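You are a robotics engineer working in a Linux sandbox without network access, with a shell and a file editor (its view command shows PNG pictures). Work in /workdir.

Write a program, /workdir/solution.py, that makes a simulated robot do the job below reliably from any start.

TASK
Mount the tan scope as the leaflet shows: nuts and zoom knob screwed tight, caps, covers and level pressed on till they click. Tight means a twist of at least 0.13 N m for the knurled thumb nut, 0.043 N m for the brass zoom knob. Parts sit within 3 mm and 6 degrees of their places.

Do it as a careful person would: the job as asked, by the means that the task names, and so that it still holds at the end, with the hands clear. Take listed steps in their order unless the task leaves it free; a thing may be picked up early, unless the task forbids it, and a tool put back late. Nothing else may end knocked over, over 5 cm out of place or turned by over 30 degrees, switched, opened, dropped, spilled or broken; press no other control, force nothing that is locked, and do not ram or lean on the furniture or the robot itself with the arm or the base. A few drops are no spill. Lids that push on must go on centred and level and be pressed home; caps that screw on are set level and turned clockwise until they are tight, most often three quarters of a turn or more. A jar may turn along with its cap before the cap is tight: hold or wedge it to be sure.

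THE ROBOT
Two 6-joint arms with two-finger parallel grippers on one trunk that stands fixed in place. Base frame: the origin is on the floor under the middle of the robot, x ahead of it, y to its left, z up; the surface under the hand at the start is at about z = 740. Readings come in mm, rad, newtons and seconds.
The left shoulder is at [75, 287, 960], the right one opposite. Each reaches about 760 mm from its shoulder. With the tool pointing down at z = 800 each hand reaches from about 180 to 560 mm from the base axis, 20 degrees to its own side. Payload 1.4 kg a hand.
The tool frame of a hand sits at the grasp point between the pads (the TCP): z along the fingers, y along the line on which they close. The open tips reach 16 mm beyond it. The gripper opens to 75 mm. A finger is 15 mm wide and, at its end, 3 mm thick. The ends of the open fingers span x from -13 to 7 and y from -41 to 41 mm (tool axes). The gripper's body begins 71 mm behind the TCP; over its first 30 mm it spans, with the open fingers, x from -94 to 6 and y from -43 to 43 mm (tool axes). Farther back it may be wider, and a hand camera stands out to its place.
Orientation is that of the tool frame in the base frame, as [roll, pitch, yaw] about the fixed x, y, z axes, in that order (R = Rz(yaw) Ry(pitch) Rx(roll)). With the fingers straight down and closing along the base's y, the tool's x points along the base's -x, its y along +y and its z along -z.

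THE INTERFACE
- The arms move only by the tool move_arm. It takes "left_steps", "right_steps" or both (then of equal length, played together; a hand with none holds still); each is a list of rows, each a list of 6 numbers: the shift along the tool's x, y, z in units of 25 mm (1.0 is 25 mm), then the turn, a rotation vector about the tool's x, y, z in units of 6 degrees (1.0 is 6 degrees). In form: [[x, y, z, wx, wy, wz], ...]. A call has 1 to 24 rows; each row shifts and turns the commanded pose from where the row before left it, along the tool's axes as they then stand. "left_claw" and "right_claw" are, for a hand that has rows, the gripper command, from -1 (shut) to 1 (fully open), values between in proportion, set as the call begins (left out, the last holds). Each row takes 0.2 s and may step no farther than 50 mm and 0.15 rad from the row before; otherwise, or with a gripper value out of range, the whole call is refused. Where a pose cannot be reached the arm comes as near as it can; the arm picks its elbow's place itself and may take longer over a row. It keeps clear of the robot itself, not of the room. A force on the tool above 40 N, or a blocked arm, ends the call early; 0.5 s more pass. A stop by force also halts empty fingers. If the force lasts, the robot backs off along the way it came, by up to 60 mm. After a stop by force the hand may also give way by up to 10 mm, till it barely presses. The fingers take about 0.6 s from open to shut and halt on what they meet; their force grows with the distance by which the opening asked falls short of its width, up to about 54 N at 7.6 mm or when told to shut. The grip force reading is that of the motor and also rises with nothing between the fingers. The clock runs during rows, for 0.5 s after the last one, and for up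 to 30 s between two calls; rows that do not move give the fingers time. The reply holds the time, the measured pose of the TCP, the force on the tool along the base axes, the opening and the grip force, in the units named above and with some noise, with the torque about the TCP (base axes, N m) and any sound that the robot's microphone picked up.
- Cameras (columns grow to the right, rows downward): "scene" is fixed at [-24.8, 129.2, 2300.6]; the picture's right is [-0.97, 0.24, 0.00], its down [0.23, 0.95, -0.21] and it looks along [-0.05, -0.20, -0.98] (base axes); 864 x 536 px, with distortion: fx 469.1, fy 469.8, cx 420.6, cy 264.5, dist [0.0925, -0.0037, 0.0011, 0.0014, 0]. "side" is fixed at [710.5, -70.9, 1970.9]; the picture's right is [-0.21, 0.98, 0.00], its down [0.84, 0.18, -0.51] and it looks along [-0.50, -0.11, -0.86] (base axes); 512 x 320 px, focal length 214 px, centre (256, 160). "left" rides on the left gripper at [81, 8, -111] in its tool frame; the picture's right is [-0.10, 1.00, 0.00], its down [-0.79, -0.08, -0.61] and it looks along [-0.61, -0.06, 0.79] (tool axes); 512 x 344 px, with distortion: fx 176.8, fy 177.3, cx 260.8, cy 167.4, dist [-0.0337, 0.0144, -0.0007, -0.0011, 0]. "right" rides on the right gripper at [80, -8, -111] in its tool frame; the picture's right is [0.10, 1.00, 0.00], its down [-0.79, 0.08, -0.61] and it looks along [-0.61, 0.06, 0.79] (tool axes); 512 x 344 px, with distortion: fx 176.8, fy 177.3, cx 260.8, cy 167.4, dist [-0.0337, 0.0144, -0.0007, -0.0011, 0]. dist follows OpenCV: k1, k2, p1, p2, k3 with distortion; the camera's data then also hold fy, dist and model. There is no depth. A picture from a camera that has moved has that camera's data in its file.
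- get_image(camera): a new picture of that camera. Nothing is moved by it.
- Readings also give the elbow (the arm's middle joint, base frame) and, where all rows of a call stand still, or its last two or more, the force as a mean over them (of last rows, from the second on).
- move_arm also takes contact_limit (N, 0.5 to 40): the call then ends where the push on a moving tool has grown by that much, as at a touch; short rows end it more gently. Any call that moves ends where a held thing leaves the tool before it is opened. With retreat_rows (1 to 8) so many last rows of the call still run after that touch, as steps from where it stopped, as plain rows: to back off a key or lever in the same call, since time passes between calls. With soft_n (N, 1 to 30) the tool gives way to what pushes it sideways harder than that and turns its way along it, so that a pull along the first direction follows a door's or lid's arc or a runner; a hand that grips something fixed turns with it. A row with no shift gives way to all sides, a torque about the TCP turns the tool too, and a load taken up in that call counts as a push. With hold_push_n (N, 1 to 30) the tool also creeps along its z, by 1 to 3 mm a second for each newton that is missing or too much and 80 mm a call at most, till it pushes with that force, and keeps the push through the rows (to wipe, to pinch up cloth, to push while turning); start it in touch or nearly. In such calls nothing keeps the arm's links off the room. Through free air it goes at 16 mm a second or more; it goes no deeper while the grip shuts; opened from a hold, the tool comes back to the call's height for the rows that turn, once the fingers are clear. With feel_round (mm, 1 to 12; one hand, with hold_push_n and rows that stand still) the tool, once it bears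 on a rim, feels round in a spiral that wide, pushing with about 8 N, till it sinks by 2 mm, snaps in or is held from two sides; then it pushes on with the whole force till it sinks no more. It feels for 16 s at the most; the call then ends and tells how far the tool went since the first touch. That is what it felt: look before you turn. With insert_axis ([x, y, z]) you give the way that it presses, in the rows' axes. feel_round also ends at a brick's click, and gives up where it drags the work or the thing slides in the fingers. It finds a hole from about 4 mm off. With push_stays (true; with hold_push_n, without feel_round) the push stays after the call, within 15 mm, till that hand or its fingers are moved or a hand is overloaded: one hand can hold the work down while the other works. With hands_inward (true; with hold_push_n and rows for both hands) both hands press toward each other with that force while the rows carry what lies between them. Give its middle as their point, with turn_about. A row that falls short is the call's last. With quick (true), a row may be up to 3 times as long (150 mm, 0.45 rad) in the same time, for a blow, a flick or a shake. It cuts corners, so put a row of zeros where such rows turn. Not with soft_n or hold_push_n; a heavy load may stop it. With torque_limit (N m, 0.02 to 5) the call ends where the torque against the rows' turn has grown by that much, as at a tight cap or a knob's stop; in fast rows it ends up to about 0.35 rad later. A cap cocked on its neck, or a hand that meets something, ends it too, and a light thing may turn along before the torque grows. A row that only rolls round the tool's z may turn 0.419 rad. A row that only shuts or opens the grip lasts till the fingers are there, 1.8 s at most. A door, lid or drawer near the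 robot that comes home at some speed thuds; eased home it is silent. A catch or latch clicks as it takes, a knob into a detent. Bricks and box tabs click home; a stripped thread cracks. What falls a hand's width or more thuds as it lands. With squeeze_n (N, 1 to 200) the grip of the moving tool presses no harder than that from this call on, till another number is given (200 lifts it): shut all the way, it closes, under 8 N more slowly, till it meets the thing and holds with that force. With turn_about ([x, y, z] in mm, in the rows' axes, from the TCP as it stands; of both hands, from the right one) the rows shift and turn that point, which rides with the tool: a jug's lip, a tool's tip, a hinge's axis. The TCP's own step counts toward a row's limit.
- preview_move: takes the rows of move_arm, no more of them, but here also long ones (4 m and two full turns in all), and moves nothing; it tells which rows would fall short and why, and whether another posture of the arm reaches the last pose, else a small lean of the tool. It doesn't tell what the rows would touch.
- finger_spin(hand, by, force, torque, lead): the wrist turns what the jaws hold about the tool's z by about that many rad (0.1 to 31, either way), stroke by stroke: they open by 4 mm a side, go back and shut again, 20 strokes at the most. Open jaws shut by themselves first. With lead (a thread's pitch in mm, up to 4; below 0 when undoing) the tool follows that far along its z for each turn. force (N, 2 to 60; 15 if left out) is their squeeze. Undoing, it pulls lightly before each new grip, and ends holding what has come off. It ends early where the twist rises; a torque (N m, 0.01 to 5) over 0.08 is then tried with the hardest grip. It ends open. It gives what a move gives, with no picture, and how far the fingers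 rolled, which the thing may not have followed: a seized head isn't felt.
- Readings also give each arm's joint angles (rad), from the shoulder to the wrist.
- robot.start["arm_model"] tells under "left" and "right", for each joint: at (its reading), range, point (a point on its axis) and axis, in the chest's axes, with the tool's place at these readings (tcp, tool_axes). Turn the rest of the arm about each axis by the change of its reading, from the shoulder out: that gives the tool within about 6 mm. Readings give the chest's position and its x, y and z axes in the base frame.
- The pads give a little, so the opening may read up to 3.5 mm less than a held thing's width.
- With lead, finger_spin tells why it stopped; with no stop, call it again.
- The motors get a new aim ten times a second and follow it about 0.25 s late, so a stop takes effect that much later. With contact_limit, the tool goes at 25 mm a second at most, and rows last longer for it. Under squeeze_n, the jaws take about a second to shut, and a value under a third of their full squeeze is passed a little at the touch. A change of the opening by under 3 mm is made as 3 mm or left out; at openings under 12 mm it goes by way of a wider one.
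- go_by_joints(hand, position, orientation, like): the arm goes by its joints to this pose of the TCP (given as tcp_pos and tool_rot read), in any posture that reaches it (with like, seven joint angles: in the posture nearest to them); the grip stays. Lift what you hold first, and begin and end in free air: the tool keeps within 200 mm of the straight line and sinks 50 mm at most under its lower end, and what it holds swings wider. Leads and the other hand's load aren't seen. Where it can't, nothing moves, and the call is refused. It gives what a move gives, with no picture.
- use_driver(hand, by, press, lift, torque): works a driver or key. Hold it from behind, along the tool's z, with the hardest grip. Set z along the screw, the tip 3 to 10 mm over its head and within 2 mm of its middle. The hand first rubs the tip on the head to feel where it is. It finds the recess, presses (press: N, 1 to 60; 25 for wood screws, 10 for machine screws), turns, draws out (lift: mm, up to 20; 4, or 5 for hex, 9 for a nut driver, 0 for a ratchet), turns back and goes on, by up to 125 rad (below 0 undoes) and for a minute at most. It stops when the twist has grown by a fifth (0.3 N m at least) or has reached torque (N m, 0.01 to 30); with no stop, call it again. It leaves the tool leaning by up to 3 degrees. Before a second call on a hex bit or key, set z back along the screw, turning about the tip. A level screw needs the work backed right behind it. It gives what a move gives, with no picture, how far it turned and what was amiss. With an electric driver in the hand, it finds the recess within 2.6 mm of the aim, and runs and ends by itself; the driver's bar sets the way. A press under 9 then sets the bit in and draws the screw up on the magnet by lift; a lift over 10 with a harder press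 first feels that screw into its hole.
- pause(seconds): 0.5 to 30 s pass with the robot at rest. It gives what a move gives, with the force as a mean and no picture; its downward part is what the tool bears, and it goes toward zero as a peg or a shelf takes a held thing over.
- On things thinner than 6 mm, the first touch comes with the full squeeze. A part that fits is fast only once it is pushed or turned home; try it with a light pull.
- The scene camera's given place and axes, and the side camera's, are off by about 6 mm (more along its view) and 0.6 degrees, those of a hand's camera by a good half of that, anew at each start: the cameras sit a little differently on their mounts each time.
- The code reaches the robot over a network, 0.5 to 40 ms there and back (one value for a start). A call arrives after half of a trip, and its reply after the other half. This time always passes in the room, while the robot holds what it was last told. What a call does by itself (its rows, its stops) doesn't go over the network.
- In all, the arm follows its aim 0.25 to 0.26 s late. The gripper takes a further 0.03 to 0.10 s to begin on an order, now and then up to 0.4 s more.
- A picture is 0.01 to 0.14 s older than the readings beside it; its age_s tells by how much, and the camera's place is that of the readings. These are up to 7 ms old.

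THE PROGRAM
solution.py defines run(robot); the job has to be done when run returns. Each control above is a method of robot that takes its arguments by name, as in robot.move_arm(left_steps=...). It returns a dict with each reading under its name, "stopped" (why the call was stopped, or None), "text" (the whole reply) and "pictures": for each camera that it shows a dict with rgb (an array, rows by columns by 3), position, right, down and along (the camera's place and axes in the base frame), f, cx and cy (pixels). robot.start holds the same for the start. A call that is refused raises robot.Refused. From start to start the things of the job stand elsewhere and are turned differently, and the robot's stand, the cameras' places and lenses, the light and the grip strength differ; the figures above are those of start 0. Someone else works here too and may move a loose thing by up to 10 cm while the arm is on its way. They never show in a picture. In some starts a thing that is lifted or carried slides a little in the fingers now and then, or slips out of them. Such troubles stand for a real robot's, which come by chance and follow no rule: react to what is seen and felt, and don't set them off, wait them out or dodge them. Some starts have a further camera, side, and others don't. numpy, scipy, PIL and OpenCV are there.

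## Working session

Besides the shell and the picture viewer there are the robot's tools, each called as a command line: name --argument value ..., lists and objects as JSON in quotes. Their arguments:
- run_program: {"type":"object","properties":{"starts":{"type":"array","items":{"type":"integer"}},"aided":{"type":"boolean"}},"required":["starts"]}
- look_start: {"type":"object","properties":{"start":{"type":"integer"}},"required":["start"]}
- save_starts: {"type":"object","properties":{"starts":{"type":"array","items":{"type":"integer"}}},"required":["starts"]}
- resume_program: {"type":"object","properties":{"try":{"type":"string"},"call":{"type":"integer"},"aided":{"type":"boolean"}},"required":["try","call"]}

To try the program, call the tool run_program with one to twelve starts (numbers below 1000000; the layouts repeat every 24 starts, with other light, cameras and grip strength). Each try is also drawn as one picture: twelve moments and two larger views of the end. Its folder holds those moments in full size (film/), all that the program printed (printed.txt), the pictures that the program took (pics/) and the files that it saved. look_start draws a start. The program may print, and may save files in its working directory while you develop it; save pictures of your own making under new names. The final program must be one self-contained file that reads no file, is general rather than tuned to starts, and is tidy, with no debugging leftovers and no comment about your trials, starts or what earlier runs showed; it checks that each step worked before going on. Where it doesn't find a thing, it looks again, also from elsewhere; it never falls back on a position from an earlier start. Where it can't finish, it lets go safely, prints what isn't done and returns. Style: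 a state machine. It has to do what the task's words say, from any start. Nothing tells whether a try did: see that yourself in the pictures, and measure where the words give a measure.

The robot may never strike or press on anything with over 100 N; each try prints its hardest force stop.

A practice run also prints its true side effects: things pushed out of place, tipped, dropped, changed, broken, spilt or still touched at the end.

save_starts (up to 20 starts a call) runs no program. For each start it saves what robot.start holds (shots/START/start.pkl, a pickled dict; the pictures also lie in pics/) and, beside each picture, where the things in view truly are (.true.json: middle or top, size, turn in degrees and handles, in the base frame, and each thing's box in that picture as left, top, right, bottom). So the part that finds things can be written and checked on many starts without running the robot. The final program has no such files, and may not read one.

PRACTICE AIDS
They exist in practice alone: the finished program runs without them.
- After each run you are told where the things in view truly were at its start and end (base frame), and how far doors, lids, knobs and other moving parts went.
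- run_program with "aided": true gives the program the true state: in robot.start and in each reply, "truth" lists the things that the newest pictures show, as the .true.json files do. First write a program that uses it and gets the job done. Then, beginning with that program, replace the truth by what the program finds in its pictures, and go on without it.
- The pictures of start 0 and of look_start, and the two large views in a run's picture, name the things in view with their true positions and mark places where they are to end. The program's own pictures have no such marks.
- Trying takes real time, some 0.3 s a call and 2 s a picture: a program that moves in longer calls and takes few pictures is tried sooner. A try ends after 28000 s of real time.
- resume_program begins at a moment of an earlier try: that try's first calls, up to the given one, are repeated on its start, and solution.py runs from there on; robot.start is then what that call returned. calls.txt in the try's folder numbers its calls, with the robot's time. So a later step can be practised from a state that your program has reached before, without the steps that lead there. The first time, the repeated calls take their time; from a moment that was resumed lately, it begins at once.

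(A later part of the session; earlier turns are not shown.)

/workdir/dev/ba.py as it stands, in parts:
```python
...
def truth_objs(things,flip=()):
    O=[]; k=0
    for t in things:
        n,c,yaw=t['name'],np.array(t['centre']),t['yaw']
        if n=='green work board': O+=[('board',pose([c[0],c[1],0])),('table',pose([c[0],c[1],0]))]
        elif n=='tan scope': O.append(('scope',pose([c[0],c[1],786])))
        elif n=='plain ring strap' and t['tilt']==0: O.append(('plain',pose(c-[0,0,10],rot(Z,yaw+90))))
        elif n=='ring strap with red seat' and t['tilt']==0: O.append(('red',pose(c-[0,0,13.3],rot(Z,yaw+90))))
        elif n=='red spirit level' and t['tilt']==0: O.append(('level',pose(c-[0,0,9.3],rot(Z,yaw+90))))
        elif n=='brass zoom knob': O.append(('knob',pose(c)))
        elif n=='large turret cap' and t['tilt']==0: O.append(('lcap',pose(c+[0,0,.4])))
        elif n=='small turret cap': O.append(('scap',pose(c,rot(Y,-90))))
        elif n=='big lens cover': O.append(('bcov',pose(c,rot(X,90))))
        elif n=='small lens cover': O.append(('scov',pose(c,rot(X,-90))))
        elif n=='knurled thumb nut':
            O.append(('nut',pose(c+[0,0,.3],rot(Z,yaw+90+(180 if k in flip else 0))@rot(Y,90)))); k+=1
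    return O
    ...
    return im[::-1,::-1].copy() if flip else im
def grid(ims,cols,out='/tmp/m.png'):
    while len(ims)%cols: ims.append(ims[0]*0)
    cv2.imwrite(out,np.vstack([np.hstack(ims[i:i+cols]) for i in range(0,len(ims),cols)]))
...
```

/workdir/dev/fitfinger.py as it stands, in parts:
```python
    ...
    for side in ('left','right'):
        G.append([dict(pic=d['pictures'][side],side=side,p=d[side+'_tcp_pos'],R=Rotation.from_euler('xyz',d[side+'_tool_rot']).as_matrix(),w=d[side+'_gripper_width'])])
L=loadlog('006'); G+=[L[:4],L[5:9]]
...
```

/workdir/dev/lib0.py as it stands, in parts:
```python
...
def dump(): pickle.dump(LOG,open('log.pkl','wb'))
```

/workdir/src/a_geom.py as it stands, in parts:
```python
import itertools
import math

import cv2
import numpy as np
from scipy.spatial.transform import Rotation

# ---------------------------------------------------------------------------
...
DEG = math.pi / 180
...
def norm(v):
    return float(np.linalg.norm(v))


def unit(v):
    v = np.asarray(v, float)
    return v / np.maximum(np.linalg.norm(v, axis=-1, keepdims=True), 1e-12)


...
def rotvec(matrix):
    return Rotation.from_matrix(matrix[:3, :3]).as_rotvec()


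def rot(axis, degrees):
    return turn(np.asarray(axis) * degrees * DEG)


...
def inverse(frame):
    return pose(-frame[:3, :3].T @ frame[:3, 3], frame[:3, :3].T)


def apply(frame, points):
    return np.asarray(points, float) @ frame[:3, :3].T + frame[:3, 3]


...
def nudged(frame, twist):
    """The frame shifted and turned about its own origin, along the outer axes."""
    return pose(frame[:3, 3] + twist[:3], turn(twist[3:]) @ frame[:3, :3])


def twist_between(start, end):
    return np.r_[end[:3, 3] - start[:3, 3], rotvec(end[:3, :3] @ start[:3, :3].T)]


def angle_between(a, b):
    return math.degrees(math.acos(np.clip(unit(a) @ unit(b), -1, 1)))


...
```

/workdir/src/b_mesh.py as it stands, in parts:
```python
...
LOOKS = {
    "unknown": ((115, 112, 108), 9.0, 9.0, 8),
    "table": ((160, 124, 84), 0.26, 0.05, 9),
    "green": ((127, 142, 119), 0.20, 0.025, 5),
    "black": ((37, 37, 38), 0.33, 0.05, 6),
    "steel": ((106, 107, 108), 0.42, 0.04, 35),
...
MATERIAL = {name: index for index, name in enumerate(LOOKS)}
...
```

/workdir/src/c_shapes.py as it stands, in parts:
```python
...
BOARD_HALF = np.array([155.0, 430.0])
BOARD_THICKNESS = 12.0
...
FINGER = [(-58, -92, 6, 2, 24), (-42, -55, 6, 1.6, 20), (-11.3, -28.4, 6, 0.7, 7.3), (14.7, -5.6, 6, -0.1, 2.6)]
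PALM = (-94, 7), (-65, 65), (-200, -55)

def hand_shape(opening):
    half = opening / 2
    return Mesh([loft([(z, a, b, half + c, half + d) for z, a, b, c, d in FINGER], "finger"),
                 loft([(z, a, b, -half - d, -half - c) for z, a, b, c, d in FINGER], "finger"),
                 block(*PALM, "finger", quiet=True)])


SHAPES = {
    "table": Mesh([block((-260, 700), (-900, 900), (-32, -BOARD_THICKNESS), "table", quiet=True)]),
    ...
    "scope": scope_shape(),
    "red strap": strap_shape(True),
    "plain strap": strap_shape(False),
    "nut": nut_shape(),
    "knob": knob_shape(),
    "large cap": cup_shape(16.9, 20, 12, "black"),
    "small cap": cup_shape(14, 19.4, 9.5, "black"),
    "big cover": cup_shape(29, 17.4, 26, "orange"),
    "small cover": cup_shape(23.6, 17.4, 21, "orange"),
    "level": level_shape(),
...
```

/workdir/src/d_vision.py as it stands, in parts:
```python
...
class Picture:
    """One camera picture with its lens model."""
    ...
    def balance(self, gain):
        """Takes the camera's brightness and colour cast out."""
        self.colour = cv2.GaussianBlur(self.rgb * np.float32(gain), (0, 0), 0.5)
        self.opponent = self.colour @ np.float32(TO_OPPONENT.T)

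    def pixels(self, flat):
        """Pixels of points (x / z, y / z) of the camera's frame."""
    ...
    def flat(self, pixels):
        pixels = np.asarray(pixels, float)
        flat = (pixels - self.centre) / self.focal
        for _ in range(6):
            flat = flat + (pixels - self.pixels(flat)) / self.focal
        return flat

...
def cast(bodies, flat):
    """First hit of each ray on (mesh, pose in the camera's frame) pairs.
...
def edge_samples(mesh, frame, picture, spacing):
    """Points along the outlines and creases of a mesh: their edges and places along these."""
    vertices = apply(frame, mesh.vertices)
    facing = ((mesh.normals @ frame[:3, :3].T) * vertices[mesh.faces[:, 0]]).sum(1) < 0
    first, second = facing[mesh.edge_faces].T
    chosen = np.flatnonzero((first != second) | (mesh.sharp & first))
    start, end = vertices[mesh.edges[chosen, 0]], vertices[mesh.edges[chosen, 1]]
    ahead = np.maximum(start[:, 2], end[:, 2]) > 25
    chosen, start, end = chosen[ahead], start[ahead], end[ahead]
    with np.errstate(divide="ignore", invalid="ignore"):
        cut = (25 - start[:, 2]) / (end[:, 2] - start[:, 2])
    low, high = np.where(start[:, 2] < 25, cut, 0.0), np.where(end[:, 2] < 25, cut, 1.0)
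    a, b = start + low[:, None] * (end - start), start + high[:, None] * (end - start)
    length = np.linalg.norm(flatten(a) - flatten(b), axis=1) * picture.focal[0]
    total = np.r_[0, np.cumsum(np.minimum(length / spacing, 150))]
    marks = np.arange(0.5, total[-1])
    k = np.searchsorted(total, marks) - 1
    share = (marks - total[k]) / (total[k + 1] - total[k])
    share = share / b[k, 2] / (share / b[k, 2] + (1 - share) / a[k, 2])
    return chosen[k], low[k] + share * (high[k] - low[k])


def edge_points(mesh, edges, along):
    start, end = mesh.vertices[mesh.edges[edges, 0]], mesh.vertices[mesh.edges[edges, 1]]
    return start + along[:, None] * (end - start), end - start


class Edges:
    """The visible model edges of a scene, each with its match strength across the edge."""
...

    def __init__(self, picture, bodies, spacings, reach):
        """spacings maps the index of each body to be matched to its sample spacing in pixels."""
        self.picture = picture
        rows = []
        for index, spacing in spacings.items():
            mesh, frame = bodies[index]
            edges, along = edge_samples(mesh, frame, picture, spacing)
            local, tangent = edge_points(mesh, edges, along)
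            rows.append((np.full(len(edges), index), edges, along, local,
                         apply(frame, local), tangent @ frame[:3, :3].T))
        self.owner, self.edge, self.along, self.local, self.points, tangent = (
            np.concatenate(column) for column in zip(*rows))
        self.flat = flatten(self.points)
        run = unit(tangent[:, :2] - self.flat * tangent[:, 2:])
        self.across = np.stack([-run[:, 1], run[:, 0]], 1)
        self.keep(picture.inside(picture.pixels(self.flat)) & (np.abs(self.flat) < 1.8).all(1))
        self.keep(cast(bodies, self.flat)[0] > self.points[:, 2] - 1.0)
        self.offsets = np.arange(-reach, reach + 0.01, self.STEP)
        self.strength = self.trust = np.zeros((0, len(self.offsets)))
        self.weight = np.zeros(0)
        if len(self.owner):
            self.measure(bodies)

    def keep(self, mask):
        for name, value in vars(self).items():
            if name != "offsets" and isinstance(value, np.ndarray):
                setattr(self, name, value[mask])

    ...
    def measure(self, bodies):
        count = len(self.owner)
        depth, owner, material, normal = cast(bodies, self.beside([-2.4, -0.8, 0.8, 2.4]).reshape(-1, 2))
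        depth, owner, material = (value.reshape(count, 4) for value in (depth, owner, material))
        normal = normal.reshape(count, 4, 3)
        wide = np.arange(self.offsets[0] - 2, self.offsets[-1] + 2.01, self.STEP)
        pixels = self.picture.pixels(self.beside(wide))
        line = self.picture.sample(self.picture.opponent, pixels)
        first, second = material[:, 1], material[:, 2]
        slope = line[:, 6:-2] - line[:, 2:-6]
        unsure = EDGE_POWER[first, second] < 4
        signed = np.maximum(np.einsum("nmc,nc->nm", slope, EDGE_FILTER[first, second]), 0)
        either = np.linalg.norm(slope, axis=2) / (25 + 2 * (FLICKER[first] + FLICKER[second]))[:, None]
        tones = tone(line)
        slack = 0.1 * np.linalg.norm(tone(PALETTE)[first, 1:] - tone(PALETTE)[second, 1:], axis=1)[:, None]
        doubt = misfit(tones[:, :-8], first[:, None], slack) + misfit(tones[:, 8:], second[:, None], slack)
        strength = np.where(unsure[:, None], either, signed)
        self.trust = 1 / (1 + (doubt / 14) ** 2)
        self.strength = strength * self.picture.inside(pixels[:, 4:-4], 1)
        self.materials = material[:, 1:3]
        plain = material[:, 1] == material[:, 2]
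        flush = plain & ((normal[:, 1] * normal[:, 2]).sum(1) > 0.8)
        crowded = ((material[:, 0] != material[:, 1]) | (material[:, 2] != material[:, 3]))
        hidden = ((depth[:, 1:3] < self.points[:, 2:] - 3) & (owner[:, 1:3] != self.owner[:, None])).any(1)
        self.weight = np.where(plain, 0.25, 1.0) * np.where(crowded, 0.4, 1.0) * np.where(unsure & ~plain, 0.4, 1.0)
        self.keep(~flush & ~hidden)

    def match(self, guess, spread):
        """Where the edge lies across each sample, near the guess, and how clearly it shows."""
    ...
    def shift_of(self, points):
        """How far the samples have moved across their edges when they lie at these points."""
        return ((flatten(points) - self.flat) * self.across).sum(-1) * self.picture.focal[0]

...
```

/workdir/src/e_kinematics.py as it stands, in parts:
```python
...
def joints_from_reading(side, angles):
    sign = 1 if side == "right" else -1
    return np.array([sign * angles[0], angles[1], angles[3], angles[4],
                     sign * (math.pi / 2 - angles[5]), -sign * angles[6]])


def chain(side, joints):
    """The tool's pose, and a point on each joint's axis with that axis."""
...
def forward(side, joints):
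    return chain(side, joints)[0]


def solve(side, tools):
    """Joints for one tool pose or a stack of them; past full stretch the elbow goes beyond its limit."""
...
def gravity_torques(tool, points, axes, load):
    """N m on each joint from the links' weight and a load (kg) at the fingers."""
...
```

```bash
cd /workdir; python3 - <<'EOF'
s=open('src/d_vision.py').read()
s=s.replace('''    def __init__(self, picture, bodies, spacings, reach):
        """spacings maps the index of each body to be matched to its sample spacing in pixels."""
        self.picture = picture
        rows = []
        for index, spacing in spacings.items():
            mesh, frame = bodies[index]
            edges, along = edge_samples(mesh, frame, picture, spacing)
            local, tangent = edge_points(mesh, edges, along)
            rows.append((np.full(len(edges), index), edges, along, local,
                         apply(frame, local), tangent @ frame[:3, :3].T))
        self.owner, self.edge, self.along, self.local, self.points, tangent = (
            np.concatenate(column) for column in zip(*rows))
''','''    def __init__(self, picture, bodies, members, reach, spacing=2.0):
        """members are the indices of the bodies to be matched; reach and spacing are in pixels."""
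        self.picture = picture
        rows = []
        for index in members:
            mesh, frame = bodies[index]
            local, tangent = edge_samples(mesh, frame, picture, spacing * (1 + mesh.radius / 300))
            rows.append((np.full(len(local), index), local, apply(frame, local), tangent @ frame[:3, :3].T))
        self.owner, self.local, self.points, tangent = (np.concatenate(column) for column in zip(*rows))
''')
s=s.replace('''    """Points along the outlines and creases of a mesh: their edges and places along these."""''','''    """Points along the outlines and creases of a mesh, with their directions, in its own frame."""''')
s=s.replace('''    return chosen[k], low[k] + share * (high[k] - low[k])


def edge_points(mesh, edges, along):
    start, end = mesh.vertices[mesh.edges[edges, 0]], mesh.vertices[mesh.edges[edges, 1]]
    return start + along[:, None] * (end - start), end - start
''','''    start, end = mesh.vertices[mesh.edges[chosen[k], 0]], mesh.vertices[mesh.edges[chosen[k], 1]]
    return start + (low[k] + share * (high[k] - low[k]))[:, None] * (end - start), end - start
''')
s=s.replace('''        self.weight = np.zeros(0)
''','''        self.weight = self.outward = np.zeros(0)
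''')
s=s.replace('''        self.materials = material[:, 1:3]
''','''        self.outward = 1.0 * (owner[:, 1] == self.owner) - (owner[:, 2] == self.owner)
''')
s+='''    def jacobian(self, points, origin):
        """Pixels across the edge per unit of a twist about the origin."""
        gradient = self.gradient(points)
        return np.c_[gradient, np.cross(points - origin, gradient)]

    def search(self, origin, doubt):
        """The twist within the doubt (a covariance) that best lays the edges on the picture's."""
        values, vectors = np.linalg.eigh(doubt)
        root = vectors * np.sqrt(np.maximum(values, 0))
        slopes = self.jacobian(self.points, origin) @ root / self.STEP
        gain = np.float32(self.weight[:, None] * self.trust * np.minimum(self.strength, 0.6))
        rows, middle = np.arange(len(gain)), len(self.offsets) // 2
        draws = np.random.default_rng(0)
        mean, scatter = np.zeros(6), 1.3 * np.eye(6)
        for _ in range(7):
            blur = max(0.35 * math.sqrt(((slopes @ scatter) ** 2).sum(1).mean()), 1.0)
            table = cv2.GaussianBlur(gain, (0, 1), blur) * math.sqrt(blur)
            tries = mean + draws.standard_normal((240, 6)) @ scatter.T
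            columns = np.clip(np.rint(tries @ slopes.T).astype(int) + middle, 0, 2 * middle)
            scores = table[rows, columns].mean(1) - 0.002 * (tries ** 2).sum(1)
            best = tries[np.argsort(-scores)[:24]]
            mean = best.mean(0)
            scatter = np.linalg.cholesky(0.75 * np.cov(best.T) + 0.25 * scatter @ scatter.T)
        return root @ mean


class Fit:
    """Some bodies of a scene fitted to a picture as one rigid thing.

    The twist is about the first body's origin, along the camera's axes. 'share' is the part of
    the outline that was found, 'amount' how much outline there was to find.
    """

    def __init__(self, picture, bodies, members, doubt, accept=None):
        self.origin = bodies[members[0]][1][:3, 3]
        self.twist, self.share, self.amount = np.zeros(6), 0.0, 0.0
        self.information = self.pull = None
        edges = self.edges(picture, bodies, members, 3.0, accept)
        if edges.weight.sum() < 6:
            return
        slopes = edges.jacobian(edges.points, self.origin)
        blur = math.sqrt(np.percentile(((slopes @ doubt) * slopes).sum(1), 80))
        if blur > 1.0:
            wide = self.edges(picture, bodies, members, min(round(2.7 * blur + 2), 30), accept)
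            self.twist = wide.search(self.origin, doubt)
        for spreads in ((2.5, 1.8), (1.5, 1.2, 1.2)):
            if self.twist.any():
                edges = self.edges(picture, bodies, members, 4.0, accept)
            if edges.weight.sum() < 6:
                return
            self.refine(edges, doubt, spreads)
        self.amount = edges.weight.sum()

    def motion(self):
        return nudged(pose(self.origin), self.twist) @ pose(-self.origin)

    def edges(self, picture, bodies, members, reach, accept):
        motion = self.motion()
        moved = [(mesh, motion @ frame if index in members else frame) for index, (mesh, frame) in enumerate(bodies)]
        edges = Edges(picture, moved, members, reach)
        if accept:
            edges.keep(accept(edges))
        return edges

    def refine(self, edges, doubt, spreads):
        """Robust Gauss-Newton steps; the whole outline may seem a little swollen or shrunk."""
        unmoved = apply(inverse(self.motion()), edges.points)
        for spread in spreads:
            points = apply(self.motion(), unmoved)
            expected = edges.shift_of(points)
            found, clarity = edges.match(expected, spread)
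            miss = found - expected
            weight = edges.weight * clarity / (1 + (2 * miss / spread) ** 2)
            self.share = (edges.weight * clarity * np.exp(-0.5 * (miss / 0.9) ** 2)).sum() / edges.weight.sum()
            slopes = np.c_[edges.jacobian(points, self.origin + self.twist[:3]), edges.outward]
            information = slopes.T @ (slopes * weight[:, None]) / 0.6 ** 2
            pull = slopes.T @ (weight * miss) / 0.6 ** 2
            swell = information[:6, 6] / (information[6, 6] + 1 / 0.25 ** 2)
            self.information = information[:6, :6] - np.outer(swell, information[6, :6])
            self.pull = pull[:6] - swell * pull[6] + self.information @ self.twist
            self.twist = doubt @ np.linalg.solve(np.eye(6) + self.information @ doubt, self.pull)


'''
open('src/d_vision.py','w').write(s)
EOF
cp src/d_vision.py /tmp/new_d.py
cat > src/f_belief.py <<'EOF'
# ---------------------------------------------------------------------------
# What is known of the scene: a tree of frames with one Kalman filter over their errors
# ---------------------------------------------------------------------------

def spreads(shift, degrees):
    """Standard deviations of a twist."""
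    return np.r_[np.broadcast_to(shift, 3), np.broadcast_to(degrees, 3) * DEG]


def carried_to(point):
    """Takes a twist about the base's origin to the same motion about the point."""
    matrix = np.eye(6)
    matrix[:3, 3:] = np.cross(np.eye(3), point).T
    return matrix


def both(rotation):
    return np.kron(np.eye(2), rotation[:3, :3])


class Belief:
    """The covariance of all frames' errors; corrections go straight into the frames."""

    def __init__(self):
        self.cover = np.zeros((0, 0))
        self.frames = []

    def enrol(self, frame, spread):
        slot = slice(len(self.cover), len(self.cover) + len(spread))
        self.cover = np.pad(self.cover, (0, len(spread)))
        self.cover[slot, slot] = np.diag(spread ** 2)
        self.frames.append(frame)
        return slot

    def rewrite(self, slot, rows):
        """The errors in the slot become these combinations of all present errors."""
        self.cover[slot] = rows @ self.cover
        self.cover[:, slot] = self.cover @ rows.T

    def learn(self, rows, information, pull):
        """Takes in a measurement of 'rows' times the errors, given in information form."""
        cross = self.cover @ rows.T
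        gain = cross @ np.linalg.inv(np.eye(len(rows)) + information @ rows @ cross)
        self.cover = self.cover - gain @ information @ cross.T
        self.cover = (self.cover + self.cover.T) / 2
        correction = gain @ pull
        for frame in self.frames:
            frame.correct(correction[frame.slot])


class Frame:
    """A pose in its parent's frame; its error is a twist along the parent's axes."""

    def __init__(self, belief, parent, local, spread):
        self.belief, self.parent, self.local = belief, parent, local
        self.slot = belief.enrol(self, spread)

    @property
    def pose(self):
        return self.parent.pose @ self.local if self.parent else self.local

    def correct(self, twist):
        self.local = nudged(self.local, twist)

    def own_motion(self):
        return carried_to(-self.pose[:3, 3]) @ both(self.parent.pose if self.parent else np.eye(4))

    def motion(self):
        """This frame's twist about the base's origin for each error."""
        rows = self.parent.motion() if self.parent else np.zeros((6, len(self.belief.cover)))
        rows[:, self.slot] += self.own_motion()
        return rows

    def motion_against(self, other):
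        """This frame's twist about its own origin, along the other's axes, for each error."""
        return both(other.pose).T @ carried_to(self.pose[:3, 3]) @ (self.motion() - other.motion())

    def doubt_against(self, other):
        rows = self.motion_against(other)
        return rows @ self.belief.cover @ rows.T

    def loosen(self, spread):
        self.belief.cover[self.slot, self.slot] += np.diag(spread ** 2)

    def forget(self, keep, spread):
        """Scales the error down, by one factor or one for each part, and adds fresh doubt."""
        rows = np.zeros((6, len(self.belief.cover)))
        rows[:, self.slot] = np.eye(6) * keep
        self.belief.rewrite(self.slot, rows)
        self.loosen(spread)

    def set(self, parent, local, spread):
        self.parent, self.local = parent, local
        self.forget(0.0, spread)

    def hand_to(self, parent):
        """From now on the frame moves with another parent."""
        rows = self.motion_against(parent)
        self.local = inverse(parent.pose) @ self.pose
        self.parent = parent
        self.belief.rewrite(self.slot, rows)


class Body(Frame):
    """A frame with a shape. It takes part in the scene once it has been found."""

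    def __init__(self, belief, kind, parent=None, spread=None):
        super().__init__(belief, parent, pose(), spreads(0, 0) if spread is None else spread)
        self.kind = kind
        self.found = spread is not None

    @property
    def mesh(self):
        return SHAPES[self.kind]


class Linkage:
    """Where an arm's links truly are: each joint has an offset, some backlash and some sag."""

    SPREAD = DEG * np.r_[[1.8] * 6, 0.12, 0, 0, 0, 0.1, 0.1, 0, 0.06, 0.08, 0.2, 0.2, 0]
    EXPECTED = DEG * np.r_[[0.0] * 6, 0.2, 0, 0, 0, 0.05, 0.05, 0, 0.08, 0.08, 0.1, 0.1, 0]

    def __init__(self, belief, side):
        self.belief, self.side = belief, side
        self.slot = belief.enrol(self, self.SPREAD)
        self.values = self.EXPECTED.copy()
        self.lag, self.load = np.zeros(6), 0.0
        self.joints = self.reading = self.pose = None

    def lag_at(self, joints):
        """On which side of its backlash each joint will be after a steady move to these angles."""
        return np.clip(self.lag + (joints - self.joints) / np.maximum(self.values[6:12], 0.08 * DEG), -1, 1)

    def causes(self, joints, lag):
        torques = gravity_torques(*chain(self.side, joints), self.load)
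        return np.c_[np.eye(6), -np.diag(lag), np.diag(torques)]

    def follow(self, joints, reading):
        if self.joints is not None:
            self.lag = self.lag_at(joints)
        self.joints, self.reading = joints, reading
        self.effects = self.causes(joints, self.lag)
        self.residue = inverse(forward(self.side, joints)) @ reading
        self.correct(0.0)

    def correct(self, change):
        self.values = self.values + change
        self.true_joints = self.joints + self.effects @ self.values
        tool, self.points, self.axes = chain(self.side, self.true_joints)
        self.pose = tool @ self.residue

    def motion(self):
        rows = np.zeros((6, len(self.belief.cover)))
        rows[:, self.slot] = np.r_[np.cross(self.points, self.axes).T, self.axes.T] @ self.effects
        return rows

    def joints_for(self, links):
        """The joint readings at which the last link truly has this pose; may be a stack."""
        true = solve(self.side, links @ inverse(self.residue))
        if true.ndim > 1:
            return true - self.values[:6]
        lag = np.clip(self.lag + (true - self.true_joints) / (0.06 * DEG), -1, 1)
        return true - self.causes(true, lag) @ self.values


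EOF
```

```text
(no output)
```

```bash
cd /workdir; python3 - <<'EOF'
s=open('src/a_geom.py').read()
s=s.replace('''import itertools
import math

import cv2
import numpy as np
from scipy.spatial.transform import Rotation
''','''import functools
import itertools
import math

import cv2
import numpy as np
from scipy.spatial import ConvexHull
from scipy.spatial.transform import Rotation
''')
s=s.replace('''def angle_between(a, b):''','''def travel_of(twist):
    """How far a twist moves things, a turn counted at a hand's length."""
    return norm(twist[:3]) + 150 * norm(twist[3:])


def angle_between(a, b):''')
open('src/a_geom.py','w').write(s)
s=open('src/b_mesh.py').read()
s=s.rstrip('\n')+'''

    @functools.cached_property
    def cloud(self):
        """Points all over the surface, about 3 mm apart."""
        corners = self.vertices[self.faces]
        longest = np.linalg.norm(corners - np.roll(corners, 1, 1), axis=2).max(1)
        points = [self.vertices]
        for triangle, count in zip(corners, np.ceil(longest / 2.5).astype(int)):
            a, b = np.triu_indices(count + 1)
            points.append(np.c_[a, b - a, count - b] @ triangle / count)
        points = np.vstack(points)
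        return points[np.unique(np.rint(points / 3), axis=0, return_index=True)[1]]


class Hull:
    """A convex piece for clearance checks."""

    def __init__(self, points):
        hull = ConvexHull(points)
        self.corners = hull.points[hull.vertices]
        self.planes = np.unique(hull.equations.round(5), axis=0)
        self.low, self.high = self.corners.min(0), self.corners.max(0)

    def distance(self, points, limit):
        """A lower bound of the distance to the nearest point, up to the limit."""
        near = points[((points > self.low - limit) & (points < self.high + limit)).all(1)]
        return (near @ self.planes[:, :3].T + self.planes[:, 3]).max(1).min(initial=limit)


def box_corners(xs, ys, zs):
    return np.array(list(itertools.product(xs, ys, zs)), float)


'''
open('src/b_mesh.py','w').write(s)
s=open('src/c_shapes.py').read()
s=s.replace('''SHAPES = {''','''@functools.lru_cache(maxsize=None)
def hand_hulls(opening):
    """The fingers, the palm, the wrist and the camera on its stalk."""
    rings = [box_corners((a, b), (opening / 2 + c, opening / 2 + d), [z]) for z, a, b, c, d in FINGER]
    fingers = [Hull(np.vstack(pair) * (1, side, 1)) for pair in zip(rings, rings[1:]) for side in (1, -1)]
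    camera = [(x, y, z) for x, z in ((70, -118), (93, -100), (110, -123), (87, -142)) for y in (-26, 26)]
    return fingers + [Hull(box_corners(PALM[0], PALM[1], (-100, -55))),
                      Hull(box_corners((-100, 12), (-56, 56), (-215, -100))),
                      Hull(camera), Hull(box_corners((0, 85), (-22, 22), (-150, -108)))]


SHAPES = {''')
open('src/c_shapes.py','w').write(s)
EOF
cat > src/g_arm.py <<'EOF'
# ---------------------------------------------------------------------------
# One arm: its readings, its moves and its fingers
# ---------------------------------------------------------------------------

WIDEST = 75.0
PLAY = spreads(1.2, 0.25)
STILL = [0.0] * 6


class Trouble(Exception):
    """A step went wrong in a way that looking again may mend."""


def reading_of(reply, side):
    return pose(reply[side + "_tcp_pos"], Rotation.from_euler("xyz", reply[side + "_tool_rot"]).as_matrix())


class Hand(Frame):
    """The tool frame: the last link and a little play that changes as the arm moves."""

    kind, found, opening = "hand", True, WIDEST

    @property
    def mesh(self):
        return hand_shape(round(self.opening, 1))


class Arm:
    def __init__(self, robot, belief, side):
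        self.robot, self.side = robot, side
        self.links = Linkage(belief, side)
        self.hand = Hand(belief, self.links, pose(), PLAY)
        self.command = reading_of(robot.start, side)
        self.mount = inverse(self.command) @ Picture(robot.start["pictures"][side]).given
        self.camera = Frame(belief, self.hand, self.mount, spreads((3, 2.5, 4), 0.3))
        self.held = self.gain = None
        self.links.follow(joints_from_reading(side, robot.start[side + "_joint angles"]), self.command)
        self.take(robot.start)

    @property
    def tool(self):
        return self.hand.pose

    def take(self, reply):
        """Takes in the readings after a call."""
        reading = reading_of(reply, self.side)
        joints = joints_from_reading(self.side, reply[self.side + "_joint angles"])
        keep = math.exp(-travel_of(twist_between(self.links.reading, reading)) / 300)
        lag = self.links.lag
        self.links.follow(joints, reading)
        self.hand.correct(-(1 - keep) * twist_between(pose(), self.hand.local))
        self.hand.forget(keep, PLAY * math.sqrt(1.005 - keep ** 2 + 0.02 * abs(lag - self.links.lag)[0]))
        self.hand.opening = reply[self.side + "_gripper_width"]
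        self.force = np.array(reply[self.side + "_contact_force"], float)
        self.torque = np.array(reply[self.side + "_torque"], float)
        self.stopped, self.text = reply.get("stopped"), reply.get("text", "")

    def picture(self):
        picture = Picture(self.robot.get_image(camera=self.side)["pictures"][self.side])
        self.links.follow(self.links.joints, picture.given @ inverse(self.mount))
        return picture

    def joints_for(self, tools):
        return self.links.joints_for(tools @ inverse(self.hand.local))

    def tool_at(self, joints):
        true = joints + self.links.effects @ self.links.values
        return forward(self.side, true) @ self.links.residue @ self.hand.local

    def reading_at(self, joints):
        return forward(self.side, joints) @ self.links.residue

    def send(self, rows, opening=None, **options):
        options[self.side + "_steps"] = rows
        if opening is not None:
            options[self.side + "_claw"] = float(np.clip(2 * opening / WIDEST - 1, -1, 1))
        self.take(self.robot.move_arm(**options))

    def drive(self, commands, rest=1, **options):
        """Takes the commanded pose through these poses, a row each; False if the move was stopped."""
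        rows = []
        for command in commands:
            step = inverse(self.command) @ command
            rows.append(np.r_[step[:3, 3] / 25, rotvec(step) / (6 * DEG)].tolist())
            self.command = command
        rows += [STILL] * rest
        for part in np.array_split(rows, math.ceil(len(rows) / 24)):
            self.send(part.tolist(), **options)
            if self.stopped:
                break
        if self.stopped or norm(self.command[:3, 3] - self.links.reading[:3, 3]) > 12:
            self.command = self.links.reading
        return not self.stopped

    def line_to(self, tool, step):
        """Commands that move the tool straight to a pose, 'step' millimetres a row at most."""
        twist = twist_between(self.links.reading, self.reading_at(self.joints_for(tool)))
        count = max(math.ceil(norm(twist[:3]) / step), math.ceil(norm(twist[3:]) / min(0.12, step / 100)), 1)
        return [nudged(self.command, twist * k / count) for k in range(1, count + 1)]

    def glide(self, tool, step=12.0, **options):
        return self.drive(self.line_to(tool, step), **options)

    def miss(self, tool):
        """How far the tool is from a pose, a turn counted at a finger's length."""
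        twist = twist_between(self.tool, tool)
        return norm(twist[:3]) + 30 * norm(twist[3:])

    def settle(self, tool, within=0.5, tries=3):
        """Makes up for the joints' friction by small further steps."""
        for _ in range(tries):
            if self.miss(tool) < within:
                break
            self.glide(tool)
        return self.miss(tool)

    def sweep(self, path, **options):
        """Follows a finely sampled joint path, easing in and out."""
        commands = [self.command] + [self.reading_at(joints) for joints in path[1:]]
        steps = [twist_between(a, b) for a, b in zip(commands, commands[1:])]
        length = np.r_[0, np.cumsum([max(norm(step[:3]) / 42, norm(step[3:]) / 0.13) for step in steps])]
        count = math.ceil(length[-1] + 2)
        speeds = np.minimum(np.minimum(np.arange(1, count + 1) / 2, np.arange(count, 0, -1) / 3), 1)
        rows = []
        for mark in np.cumsum(speeds) / speeds.sum() * length[-1]:
            k = min(np.searchsorted(length, mark), len(steps)) - 1
            rows.append(nudged(commands[k], steps[k] * (mark - length[k]) / max(length[k + 1] - length[k], 1e-9)))
        return self.drive(rows, **options)

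    def fingers(self, opening, **options):
        self.send([STILL], opening=opening, **options)
        return self.hand.opening


EOF
sed -i 's/^def hand_shape(opening):/@functools.lru_cache(maxsize=8)\ndef hand_shape(opening):/' src/c_shapes.py
cat > src/h_world.py <<'EOF'
# ---------------------------------------------------------------------------
# The scene: looking at it and keeping clear of it
# ---------------------------------------------------------------------------

PART_KINDS = ["scope", "red strap", "plain strap", "nut", "nut", "nut", "nut", "knob",
              "large cap", "small cap", "big cover", "small cover", "level"]


def fingertips_only(edges):
    return (edges.local[:, 2] > -38) & (edges.local[:, 0] > -30) & (edges.outward != 0)


class World:
    def __init__(self, robot):
        self.belief = belief = Belief()
        self.arms = [Arm(robot, belief, side) for side in ("left", "right")]
        self.board = Body(belief, "board", spread=spreads(0, 0))
        self.table = Body(belief, "table", self.board, spreads(0, 0))
        self.stands = Body(belief, "stands", self.board, spreads((0.5, 0.5, 0.2), 0.03))
        self.jig = Body(belief, "jig", self.board, spreads((1, 1, 0.2), (0.1, 0.1, 0.3)))
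        self.fixtures = [self.board, self.table, self.stands, self.jig]
        self.parts = [Body(belief, kind) for kind in PART_KINDS]

    def part(self, kind):
        return next(part for part in self.parts if part.kind == kind)

    def other(self, arm):
        return self.arms[arm is self.arms[0]]

    def bodies(self):
        return [body for body in self.fixtures + self.parts + [arm.hand for arm in self.arms] if body.found]

    def scene(self, arm):
        """Each body's mesh and its pose before an arm's camera."""
        eye = inverse(arm.camera.pose)
        return [(body.mesh, eye @ body.pose) for body in self.bodies()]

    def picture(self, arm):
        """A new picture with the colour cast taken out, by the board's green."""
        picture = arm.picture()
        pixels = np.mgrid[4:picture.width:9, 4:picture.height:9].reshape(2, -1).T
        material = cast(self.scene(arm), picture.flat(pixels))[2]
        colours = picture.rgb[pixels[:, 1], pixels[:, 0]][material == MATERIAL["green"]]
        colours = colours[(colours[:, 1] > 0.97 * colours.max(1)) & (colours[:, 1] > 45)]
        if len(colours) > 60:
            arm.gain = np.array(LOOKS["green"][0]) / np.median(colours, 0)
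        picture.balance(np.ones(3) if arm.gain is None else arm.gain)
        return picture

    def fit(self, arm, picture, group, extra=None):
        bodies = self.bodies()
        doubt = group[0].doubt_against(arm.camera) + self.bias(arm, group[0])
        if extra is not None:
            doubt = doubt + np.diag(extra ** 2)
        return Fit(picture, self.scene(arm), [bodies.index(body) for body in group], doubt,
                   fingertips_only if group[0].kind == "hand" else None)

    def bias(self, arm, body):
        """The covariance of what a fit gets wrong however long the outline is."""
        place = apply(inverse(arm.camera.pose), body.pose[:3, 3])
        sight, distance = unit(place), norm(place)
        result = np.diag(spreads(0.05 + distance / 1000, 0.1 + 8 / body.mesh.radius) ** 2)
        result[:3, :3] += np.outer(sight, sight) * (0.003 * distance) ** 2
        return result

    def learn(self, arm, body, fit, extra=None):
        bias = self.bias(arm, body) + (0 if extra is None else np.diag(extra ** 2))
        soften = np.linalg.inv(np.eye(6) + fit.information @ bias)
        self.belief.learn(body.motion_against(arm.camera), soften @ fit.information, soften @ fit.pull)

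    def look(self, arm, picture=None):
        """Takes a picture and corrects the belief by it. Gives each body's fit."""
        picture = picture or self.picture(arm)
        standing = [body for body in self.bodies() if body is self.board or body.parent in self.fixtures
                    and body is not self.table]
        doubt = self.board.doubt_against(arm.camera)
        if np.trace(doubt[3:, 3:]) > (1.2 * DEG) ** 2:
            fit = self.fit(arm, picture, standing)
            if fit.share > 0.2:
                self.learn(arm, self.board, fit, spreads(1.0, 0.3))
        order = [self.jig, self.board, self.stands] + [part for part in self.parts if part.found]
        if not arm.held:
            order.append(arm.hand)
        fits = {}
        for body in order:
            fits[body] = fit = self.fit(arm, picture, [body])
            if fit.share > 0.25 and fit.amount > 10:
                self.learn(arm, body, fit)
        return fits

    def obstacles(self, without=()):
        """Surface points of everything on the table, in the base frame."""
        held = [arm.held for arm in self.arms]
        return np.vstack([apply(body.pose, body.mesh.cloud) for body in [self.stands, self.jig] + self.parts
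                          if body.found and body not in without and body not in held])

    def clearance(self, hulls, tool, points, limit=20.0):
        """How far pieces that ride on the tool stay from the points and from the table."""
        corners = apply(inverse(self.board.pose) @ tool, np.vstack([hull.corners for hull in hulls]))
        beside = (np.abs(corners[:, :2]) - BOARD_HALF).max(1)
        floor = (corners[:, 2] + np.clip(beside - 3, 0, BOARD_THICKNESS)).min()
        local = apply(inverse(tool), points)
        local = local[(np.abs(local - (0, 0, -80)) < (125 + limit, 75 + limit, 135 + limit)).all(1)]
        return min([floor] + [hull.distance(local, limit) for hull in hulls])


EOF
cat > dev/harness.py <<'EOF'
# development harness: logging, checkpoints, truth helpers
import pickle, sys, time, os, json, glob, traceback
np.set_printoptions(precision=2, suppress=True, linewidth=200)
LOGF=None
def log(*a):
    global LOGF
    if LOGF is None: LOGF=open('log.txt','a')
    print(*a,file=LOGF,flush=True)
class Rec:
    "wraps the robot: counts and stores calls"
    def __init__(s,robot,n=0): s.r=robot; s.start=robot.start; s.Refused=robot.Refused; s.n=n; s.truth=robot.start.get('truth'); s.f=open('calls.pkl','ab'); s.t=robot.start.get('time_s',0); s.put('start',{},robot.start)
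    def put(s,name,kw,d):
        d=dict(d)
        if name=='start' and 'pictures' in d: d['pictures']={k:v for k,v in d['pictures'].items() if k in('left','right')}
        pickle.dump((s.n,name,kw,d),s.f); s.f.flush()
    def __getattr__(s,name):
        if name.startswith('__'): raise AttributeError(name)
        def call(**kw):
            s.n+=1; d=getattr(s.r,name)(**kw); s.put(name,kw,d); s.t=d.get('time_s',s.t)
            if d.get('truth'): s.truth=d['truth']
            s.last=d
            return d
        return call
    def __reduce__(s): return (int,(s.n,))
def calls(run):
    f=open(glob.glob(f'/workdir/runs/{run}*/calls.pkl')[0],'rb'); out=[]
    while True:
        try: out.append(pickle.load(f))
        except EOFError: return out
import io
class _P(pickle.Pickler):
    def persistent_id(s,o):
        if isinstance(o,type) and o.__name__ in globals() and globals()[o.__name__] is o and o.__module__==__name__: return o.__name__
class _U(pickle.Unpickler):
    def persistent_load(s,p): return globals()[p]
def dumps(o): b=io.BytesIO(); _P(b).dump(o); return b.getvalue()
def loads(b): return _U(io.BytesIO(b)).load()
def checkpoint(rec,obj,tag):
    open(f'ck_{tag}.pkl','wb').write(dumps((rec.n,obj))); log('CK',tag,'call',rec.n,'t',rec.t)
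def restore(robot,run,tag):
    n,obj=loads(open(glob.glob(f'/workdir/runs/{run}*/ck_{tag}.pkl')[0],'rb').read())
    rec=Rec(robot,n); w=getattr(obj,'world',obj)
    for a in w.arms: a.robot=rec
    return rec,obj
TN={'tan scope':'scope','plain ring strap':'plain strap','ring strap with red seat':'red strap','knurled thumb nut':'nut','red spirit level':'level','brass zoom knob':'knob','large turret cap':'large cap','small turret cap':'small cap','big lens cover':'big cover','small lens cover':'small cover'}
def alltruth(start):
    seen={}
    for f in glob.glob(f'/workdir/shots/{start%24}/pics/*.true.json'):
        for t in json.load(open(f))['things']: seen[(t['name'],tuple(t['centre']))]=t
    return [seen[k] for k in sorted(seen)]
def truth_pose(t):
    n,c,yaw=TN.get(t['name']),np.array(t['centre']),t['yaw']
    if n=='scope': return pose([c[0]+.3,c[1]+.3,786.4])
    if n=='plain strap': return pose(c-[0,0,10],rot(Z,yaw+90))
    if n=='red strap': return pose(c-[0,0,13.3],rot(Z,yaw+90))
    if n=='level': return pose(c-[0,0,9.3],rot(Z,yaw+90))
    if n in('knob','large cap'): return pose(c)
    if n=='small cap': return pose(c,rot(Y,-90))
    if n=='big cover': return pose(c,rot(X,90))
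    if n=='small cover': return pose(c,rot(X,-90))
    if n=='nut': return pose(c+[0,0,.3],rot(Z,yaw+90)@rot(Y,90))
def seed(w,things):
    B=[t for t in things if t['name']=='green work board'][0]['centre']
    w.board.set(None,pose([B[0],B[1],752]),spreads((3,3,.5),.05))
    for t in things:
        k=TN.get(t['name'])
        if k:
            p=next(p for p in w.parts if p.kind==k and not p.found); p.found=True
            p.set(w.board,inverse(w.board.pose)@truth_pose(t),spreads((1,1,.3),(.5,.5,2)))
def overlay(w,arm,pic,sc=2,crop=(0,0,512,250),g=.7):
    sn=w.scene(arm); E=Edges(pic,sn,[i for i,b in enumerate(w.bodies()) if b.kind!='table'],3,1.5 if sc>2 else 2.5)
    im=(255*(pic.rgb[crop[1]:crop[3],crop[0]:crop[2],::-1]/255)**g).astype(np.uint8); im=cv2.resize(im,None,fx=sc,fy=sc,interpolation=cv2.INTER_CUBIC)
    if len(E.flat):
        m,c=E.match(np.zeros(len(E.flat)),1.5)
        for p,cc,mm in zip((pic.pixels(E.flat)-crop[:2]+.5)*sc-.5,c,m): cv2.circle(im,(int(round(p[0])),int(round(p[1]))),0 if sc<4 else 1,(0,255,0) if cc>.3 and abs(mm)<.7 else (0,0,255),-1)
    return im[::-1,::-1].copy()
def grid(ims,cols,out='/tmp/m.png'):
    while len(ims)%cols: ims.append(ims[0]*0)
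    cv2.imwrite(out,np.vstack([np.hstack(ims[i:i+cols]) for i in range(0,len(ims),cols)]))
def fitstr(fits): return ' '.join(f'{b.kind}:{f.share:.2f}/{f.amount:.0f}' for b,f in fits.items() if f.amount>0)
def tw(t): return '[%.1f %.1f %.1f|%.1f %.1f %.1f]'%(*t[:3],*(t[3:]/DEG))
EOF
cat > dev/all.py <<'EOF'
import glob
for _f in sorted(glob.glob('/workdir/src/?_*.py'))+['/workdir/dev/harness.py']: exec(compile(open(_f).read(),_f,'exec'))
EOF
cat > dev/t1.py <<'EOF'
exec(open('/workdir/dev/all.py').read())
class Fake:
    def __init__(s,start): s.start=pickle.load(open(f'/workdir/shots/{start}/start.pkl','rb'))
    def get_image(s,camera): return {'pictures':{camera:s.pic}}
st=int(sys.argv[1]); L=pickle.load(open(f'/workdir/runs/007_start{st}/log.pkl','rb'))
r=Fake(st); w=World(r); seed(w,alltruth(st)); B0=w.board.pose.copy()
ims=[]
for i,e in enumerate(L):
    a=w.arms[e['side']=='right']; s=e['side']; r.pic=e['pic']
    a.take({s+'_tcp_pos':e['p'],s+'_tool_rot':Rotation.from_matrix(e['R']).as_euler('xyz'),s+'_joint angles':np.insert(e['q'],2,0),s+'_gripper_width':e['w'],s+'_contact_force':[0]*3,s+'_torque':[0]*3})
    t=time.time(); pic=w.picture(a); T0=inverse(w.board.pose)@a.tool; f=w.look(a,pic); 
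    print(i,s[0],'%.2fs'%(time.time()-t),tw(twist_between(T0,inverse(w.board.pose)@a.tool)),fitstr(f))
    if str(i) in sys.argv[2:]: ims.append(overlay(w,a,pic))
for a in w.arms: print(a.links.values/DEG,tw(twist_between(a.mount,a.camera.local)))
print(tw(twist_between(B0,w.board.pose)),tw(twist_between(pose(),w.jig.local)))
if ims: grid(ims,2)
EOF
export OMP_NUM_THREADS=1; python3 dev/t1.py 2 0 1 3 12 2>&1 | cut -c1-230
```

```text
0 r 0.39s [-0.3 2.0 5.4|0.2 0.5 2.7] jig:0.75/198 board:0.81/208 stands:0.56/16 scope:0.52/147 plain strap:0.86/55 nut:0.65/36 nut:0.20/29 nut:0.25/28 nut:0.27/26 knob:0.56/19 large cap:0.87/18 big cover:0.76/48 level:0.68/29 hand
1 l 0.27s [-3.3 0.6 5.4|0.4 0.4 -0.4] jig:0.76/179 board:0.96/115 scope:0.60/73 red strap:0.67/31 plain strap:0.69/9 nut:0.55/32 nut:0.25/26 nut:0.43/27 large cap:0.93/29 small cap:0.81/25 big cover:0.77/10 small cover:0.78/29 han
2 r 0.15s [5.5 -8.4 -1.3|-1.1 -0.2 -0.2] jig:0.71/424 board:0.89/41 scope:0.40/103 red strap:0.69/92 nut:0.45/60 large cap:0.74/6 hand:0.85/75
3 r 0.20s [1.6 0.0 0.7|0.0 -0.5 -0.0] jig:0.75/465 board:0.88/55 stands:0.39/9 scope:0.37/116 red strap:0.65/107 plain strap:0.60/35 nut:0.17/48 nut:0.26/20 nut:0.31/15 knob:0.24/16 big cover:0.71/96 level:0.50/16 hand:0.53/78
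4 r 0.19s [1.5 -1.4 2.0|0.1 -0.1 -0.2] jig:0.78/474 board:0.90/69 stands:0.74/10 scope:0.65/134 red strap:0.67/87 plain strap:0.88/54 nut:0.24/55 nut:0.24/41 big cover:0.77/118 hand:0.90/84
5 r 0.16s [-0.3 -1.6 -1.2|-0.5 0.0 0.0] jig:0.80/361 board:0.93/36 scope:0.50/89 red strap:0.75/131 nut:0.53/43 large cap:0.78/12 small cap:0.68/16 small cover:0.68/28 hand:0.75/67
6 r 0.19s [-0.2 1.1 -0.6|-0.1 -0.1 0.1] jig:0.74/511 board:0.92/48 stands:0.68/29 scope:0.65/128 red strap:0.63/81 plain strap:0.68/46 nut:0.09/58 nut:0.37/42 nut:0.40/34 knob:0.35/25 big cover:0.71/147 level:0.55/30 hand:0.71/84
7 r 0.15s [0.1 1.7 1.1|0.3 -0.1 -0.1] jig:0.78/345 board:0.89/52 stands:0.57/8 scope:0.65/90 red strap:0.69/133 plain strap:0.89/47 nut:0.08/44 nut:0.61/21 nut:0.37/25 big cover:0.76/84 hand:0.68/85
8 r 0.21s [2.9 1.5 2.5|0.2 -0.4 -0.1] jig:0.79/316 board:0.90/55 stands:0.78/53 scope:0.50/74 red strap:0.79/70 plain strap:0.80/126 nut:0.06/41 nut:0.20/73 nut:0.19/44 knob:0.75/49 big cover:0.66/74 level:0.71/82 hand:0.97/87
9 r 0.21s [0.7 -0.1 -2.1|0.2 0.1 0.3] jig:0.61/367 board:0.94/57 stands:0.70/68 scope:0.40/149 red strap:0.64/34 plain strap:0.74/106 nut:0.13/71 nut:0.20/43 nut:0.13/32 knob:0.46/44 big cover:0.72/109 level:0.62/33 hand:0.79/79
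10 r 0.22s [0.1 0.5 0.4|-0.0 -0.1 0.1] jig:0.60/248 board:0.93/85 stands:0.84/38 scope:0.37/90 red strap:0.63/18 plain strap:0.71/119 nut:0.46/60 nut:0.13/57 nut:0.10/36 knob:0.73/15 large cap:0.55/17 small cap:0.63/26 big cover:0
11 r 0.17s [1.3 -0.1 1.6|0.1 -0.0 -0.1] jig:0.92/15 board:0.88/132 stands:0.58/74 red strap:0.90/8 plain strap:0.89/53 nut:0.61/24 nut:0.22/70 nut:0.12/36 knob:0.69/45 big cover:0.83/58 level:0.84/82 hand:0.92/81
12 r 0.10s [2.5 1.1 -0.6|0.6 -0.3 -0.2] board:0.89/60 stands:0.76/55 nut:0.21/56 nut:0.06/82 knob:0.72/41 level:0.54/36 hand:0.50/78
13 r 0.12s [0.0 2.4 0.4|0.2 0.0 0.2] board:0.88/81 stands:0.78/36 plain strap:0.76/132 nut:0.17/67 nut:0.09/69 knob:0.64/37 level:0.47/34 hand:0.65/87
14 r 0.11s [0.7 0.7 1.0|0.2 -0.3 0.0] board:0.91/68 stands:0.72/51 plain strap:0.72/173 nut:0.25/49 nut:0.13/51 knob:0.60/32 level:0.81/69 hand:0.82/89
15 r 0.09s [1.6 0.2 -0.4|0.3 -0.2 0.1] board:0.96/25 stands:0.65/27 nut:0.18/85 level:0.74/100 hand:0.60/73
16 r 0.17s [0.8 -0.9 0.4|0.0 -0.2 0.0] jig:0.67/159 board:0.94/62 stands:0.64/32 plain strap:0.76/157 nut:0.10/63 small cap:0.79/7 big cover:0.74/69 small cover:0.26/7 hand:0.74/68
17 r 0.09s [2.0 2.4 -0.1|0.5 0.0 -0.0] board:0.96/68 stands:0.71/44 nut:0.15/80 nut:0.68/22 knob:0.57/46 level:0.55/70 hand:0.42/87
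18 r 0.15s [0.3 -1.7 0.4|-0.2 -0.1 -0.1] jig:0.56/276 board:0.89/36 scope:0.35/63 red strap:0.66/71 nut:0.21/43 nut:0.04/10 small cap:0.66/8 hand:0.80/67
19 r 0.13s [-0.2 -0.2 0.2|-0.1 -0.1 0.0] jig:0.73/236 board:0.87/32 scope:0.41/128 red strap:0.77/70 large cap:0.81/29 hand:0.60/88
20 r 0.13s [-0.4 -0.6 -0.0|-0.2 0.0 0.1] jig:0.71/470 board:0.91/35 red strap:0.69/88 small cap:0.70/23 small cover:0.76/41 hand:0.67/82
21 l 0.14s [-0.1 -4.2 -1.7|0.5 0.0 -0.4] board:0.97/97 scope:0.57/80 nut:0.52/50 nut:0.33/35 large cap:0.92/58 small cap:0.61/43 big cover:0.72/41 small cover:0.84/111 hand:0.88/74
22 l 0.10s [-0.0 -3.1 -0.9|-0.3 0.3 -0.2] board:0.89/41 scope:0.59/214 large cap:0.91/46 small cap:0.78/44 small cover:0.77/83 hand:0.68/69
23 l 0.14s [-0.8 0.8 -0.8|0.1 0.1 0.2] jig:0.70/294 board:0.96/52 scope:0.49/131 red strap:0.59/23 nut:0.36/16 large cap:0.90/48 small cap:0.70/59 small cover:0.76/75 hand:0.70/74
24 l 0.20s [2.1 2.4 -1.3|-0.0 -0.4 0.1] jig:0.75/109 board:0.81/51 stands:0.21/6 scope:0.54/239 nut:0.76/14 nut:0.66/13 large cap:0.83/90 small cap:0.83/34 big cover:0.60/28 small cover:0.85/110 level:0.19/15 hand:0.76/70
25 l 0.09s [0.5 -0.6 -0.1|0.2 -0.1 0.3] board:0.63/11 scope:0.61/412 hand:0.83/51
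26 l 0.12s [-0.6 -0.3 -0.8|0.1 -0.0 -0.1] jig:0.71/22 board:0.95/27 scope:0.55/349 red strap:0.82/12 hand:0.69/54
27 l 0.20s [0.3 0.9 -0.3|0.1 0.1 -0.1] jig:0.74/163 board:0.54/22 stands:0.33/9 scope:0.54/211 red strap:0.46/8 nut:0.52/46 nut:0.49/22 nut:0.52/13 knob:0.13/11 big cover:0.35/25 level:0.28/17 hand:0.58/48
28 l 0.16s [0.1 0.8 -0.1|0.1 0.0 0.0] jig:0.67/110 board:0.78/16 scope:0.56/230 red strap:0.37/8 nut:0.45/30 small cap:0.65/18 big cover:0.31/11 hand:0.58/49
29 l 0.15s [0.0 -0.1 0.1|0.3 0.0 -0.0] jig:0.63/152 board:0.83/35 scope:0.57/147 red strap:0.64/22 plain strap:0.82/6 nut:0.56/39 nut:0.49/9 nut:0.33/11 nut:0.64/8 big cover:0.42/27 hand:0.44/62
30 l 0.22s [0.4 0.5 -0.0|-0.0 -0.1 0.2] jig:0.73/294 board:0.69/14 stands:0.32/16 scope:0.59/248 plain strap:0.70/10 nut:0.35/13 nut:0.15/15 nut:0.51/14 knob:0.17/19 big cover:0.48/34 level:0.55/31 hand:0.52/67
31 l 0.20s [-0.2 -0.3 0.2|0.1 -0.1 0.1] jig:0.77/255 board:0.95/20 stands:0.60/23 scope:0.63/385 plain strap:0.74/16 nut:0.29/20 knob:0.32/6 level:0.49/30 hand:0.64/81
32 l 0.09s [0.9 -2.4 0.5|-0.1 -0.1 -0.0] board:0.93/41 scope:0.57/174 large cap:0.85/29 small cap:0.78/45 small cover:0.80/57 hand:0.77/70
33 l 0.12s [0.5 -1.2 -1.4|0.4 0.1 -0.1] board:0.90/22 scope:0.57/293 red strap:0.83/78 large cap:0.90/49 hand:0.78/57
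34 l 0.20s [0.6 0.7 0.6|0.4 -0.0 0.0] jig:0.82/292 board:0.84/37 stands:0.78/29 scope:0.72/104 red strap:0.72/69 plain strap:0.73/34 nut:0.18/37 nut:0.56/23 nut:0.41/21 knob:0.35/16 big cover:0.77/68 level:0.54/24 hand:0.48/59
35 l 0.19s [-0.8 0.5 -2.0|0.3 0.0 -0.1] jig:0.63/356 board:0.86/50 stands:0.46/8 scope:0.42/144 red strap:0.64/50 plain strap:0.67/15 nut:0.62/69 nut:0.28/32 nut:0.29/11 knob:0.26/12 big cover:0.78/65 level:0.54/22 hand:0.63/56
36 l 0.16s [0.6 0.3 -0.1|0.3 -0.0 0.1] jig:0.83/329 board:0.94/36 stands:0.64/13 scope:0.73/73 red strap:0.70/119 plain strap:0.86/27 nut:0.51/71 nut:0.21/25 nut:0.68/16 nut:0.46/16 knob:0.43/6 big cover:0.85/17 level:0.46/15 hand
37 l 0.15s [-0.9 -2.4 -0.7|0.2 -0.5 -0.1] jig:0.63/461 board:0.91/46 scope:0.48/112 red strap:0.71/51 large cap:0.63/16 small cap:0.66/21 small cover:0.72/38 hand:0.75/50
38 l 0.18s [0.0 -0.2 -0.2|0.5 0.0 -0.1] jig:0.75/422 board:0.89/80 stands:0.68/22 scope:0.65/184 red strap:0.73/79 plain strap:0.82/51 nut:0.21/44 nut:0.53/30 nut:0.33/17 knob:0.47/18 big cover:0.80/98 level:0.61/27 hand:0.78/72
[-0.35 -0.55 -0.04  1.53  0.98 -0.48  0.09  0.    0.    0.    0.01  0.04  0.    0.04  0.07  0.33  0.25  0.  ] [4.0 2.6 -3.8|0.0 0.1 -0.2]
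[-0.1  -0.31 -0.16  1.52  0.07  2.54  0.09  0.    0.    0.    0.01 -0.    0.    0.02  0.12  0.34  0.36  0.  ] [-2.9 3.2 0.9|-0.1 0.2 -0.2]
[-8.5 -0.7 0.1|0.1 0.1 -0.0] [-0.5 0.6 0.1|-0.0 0.1 0.0]
```

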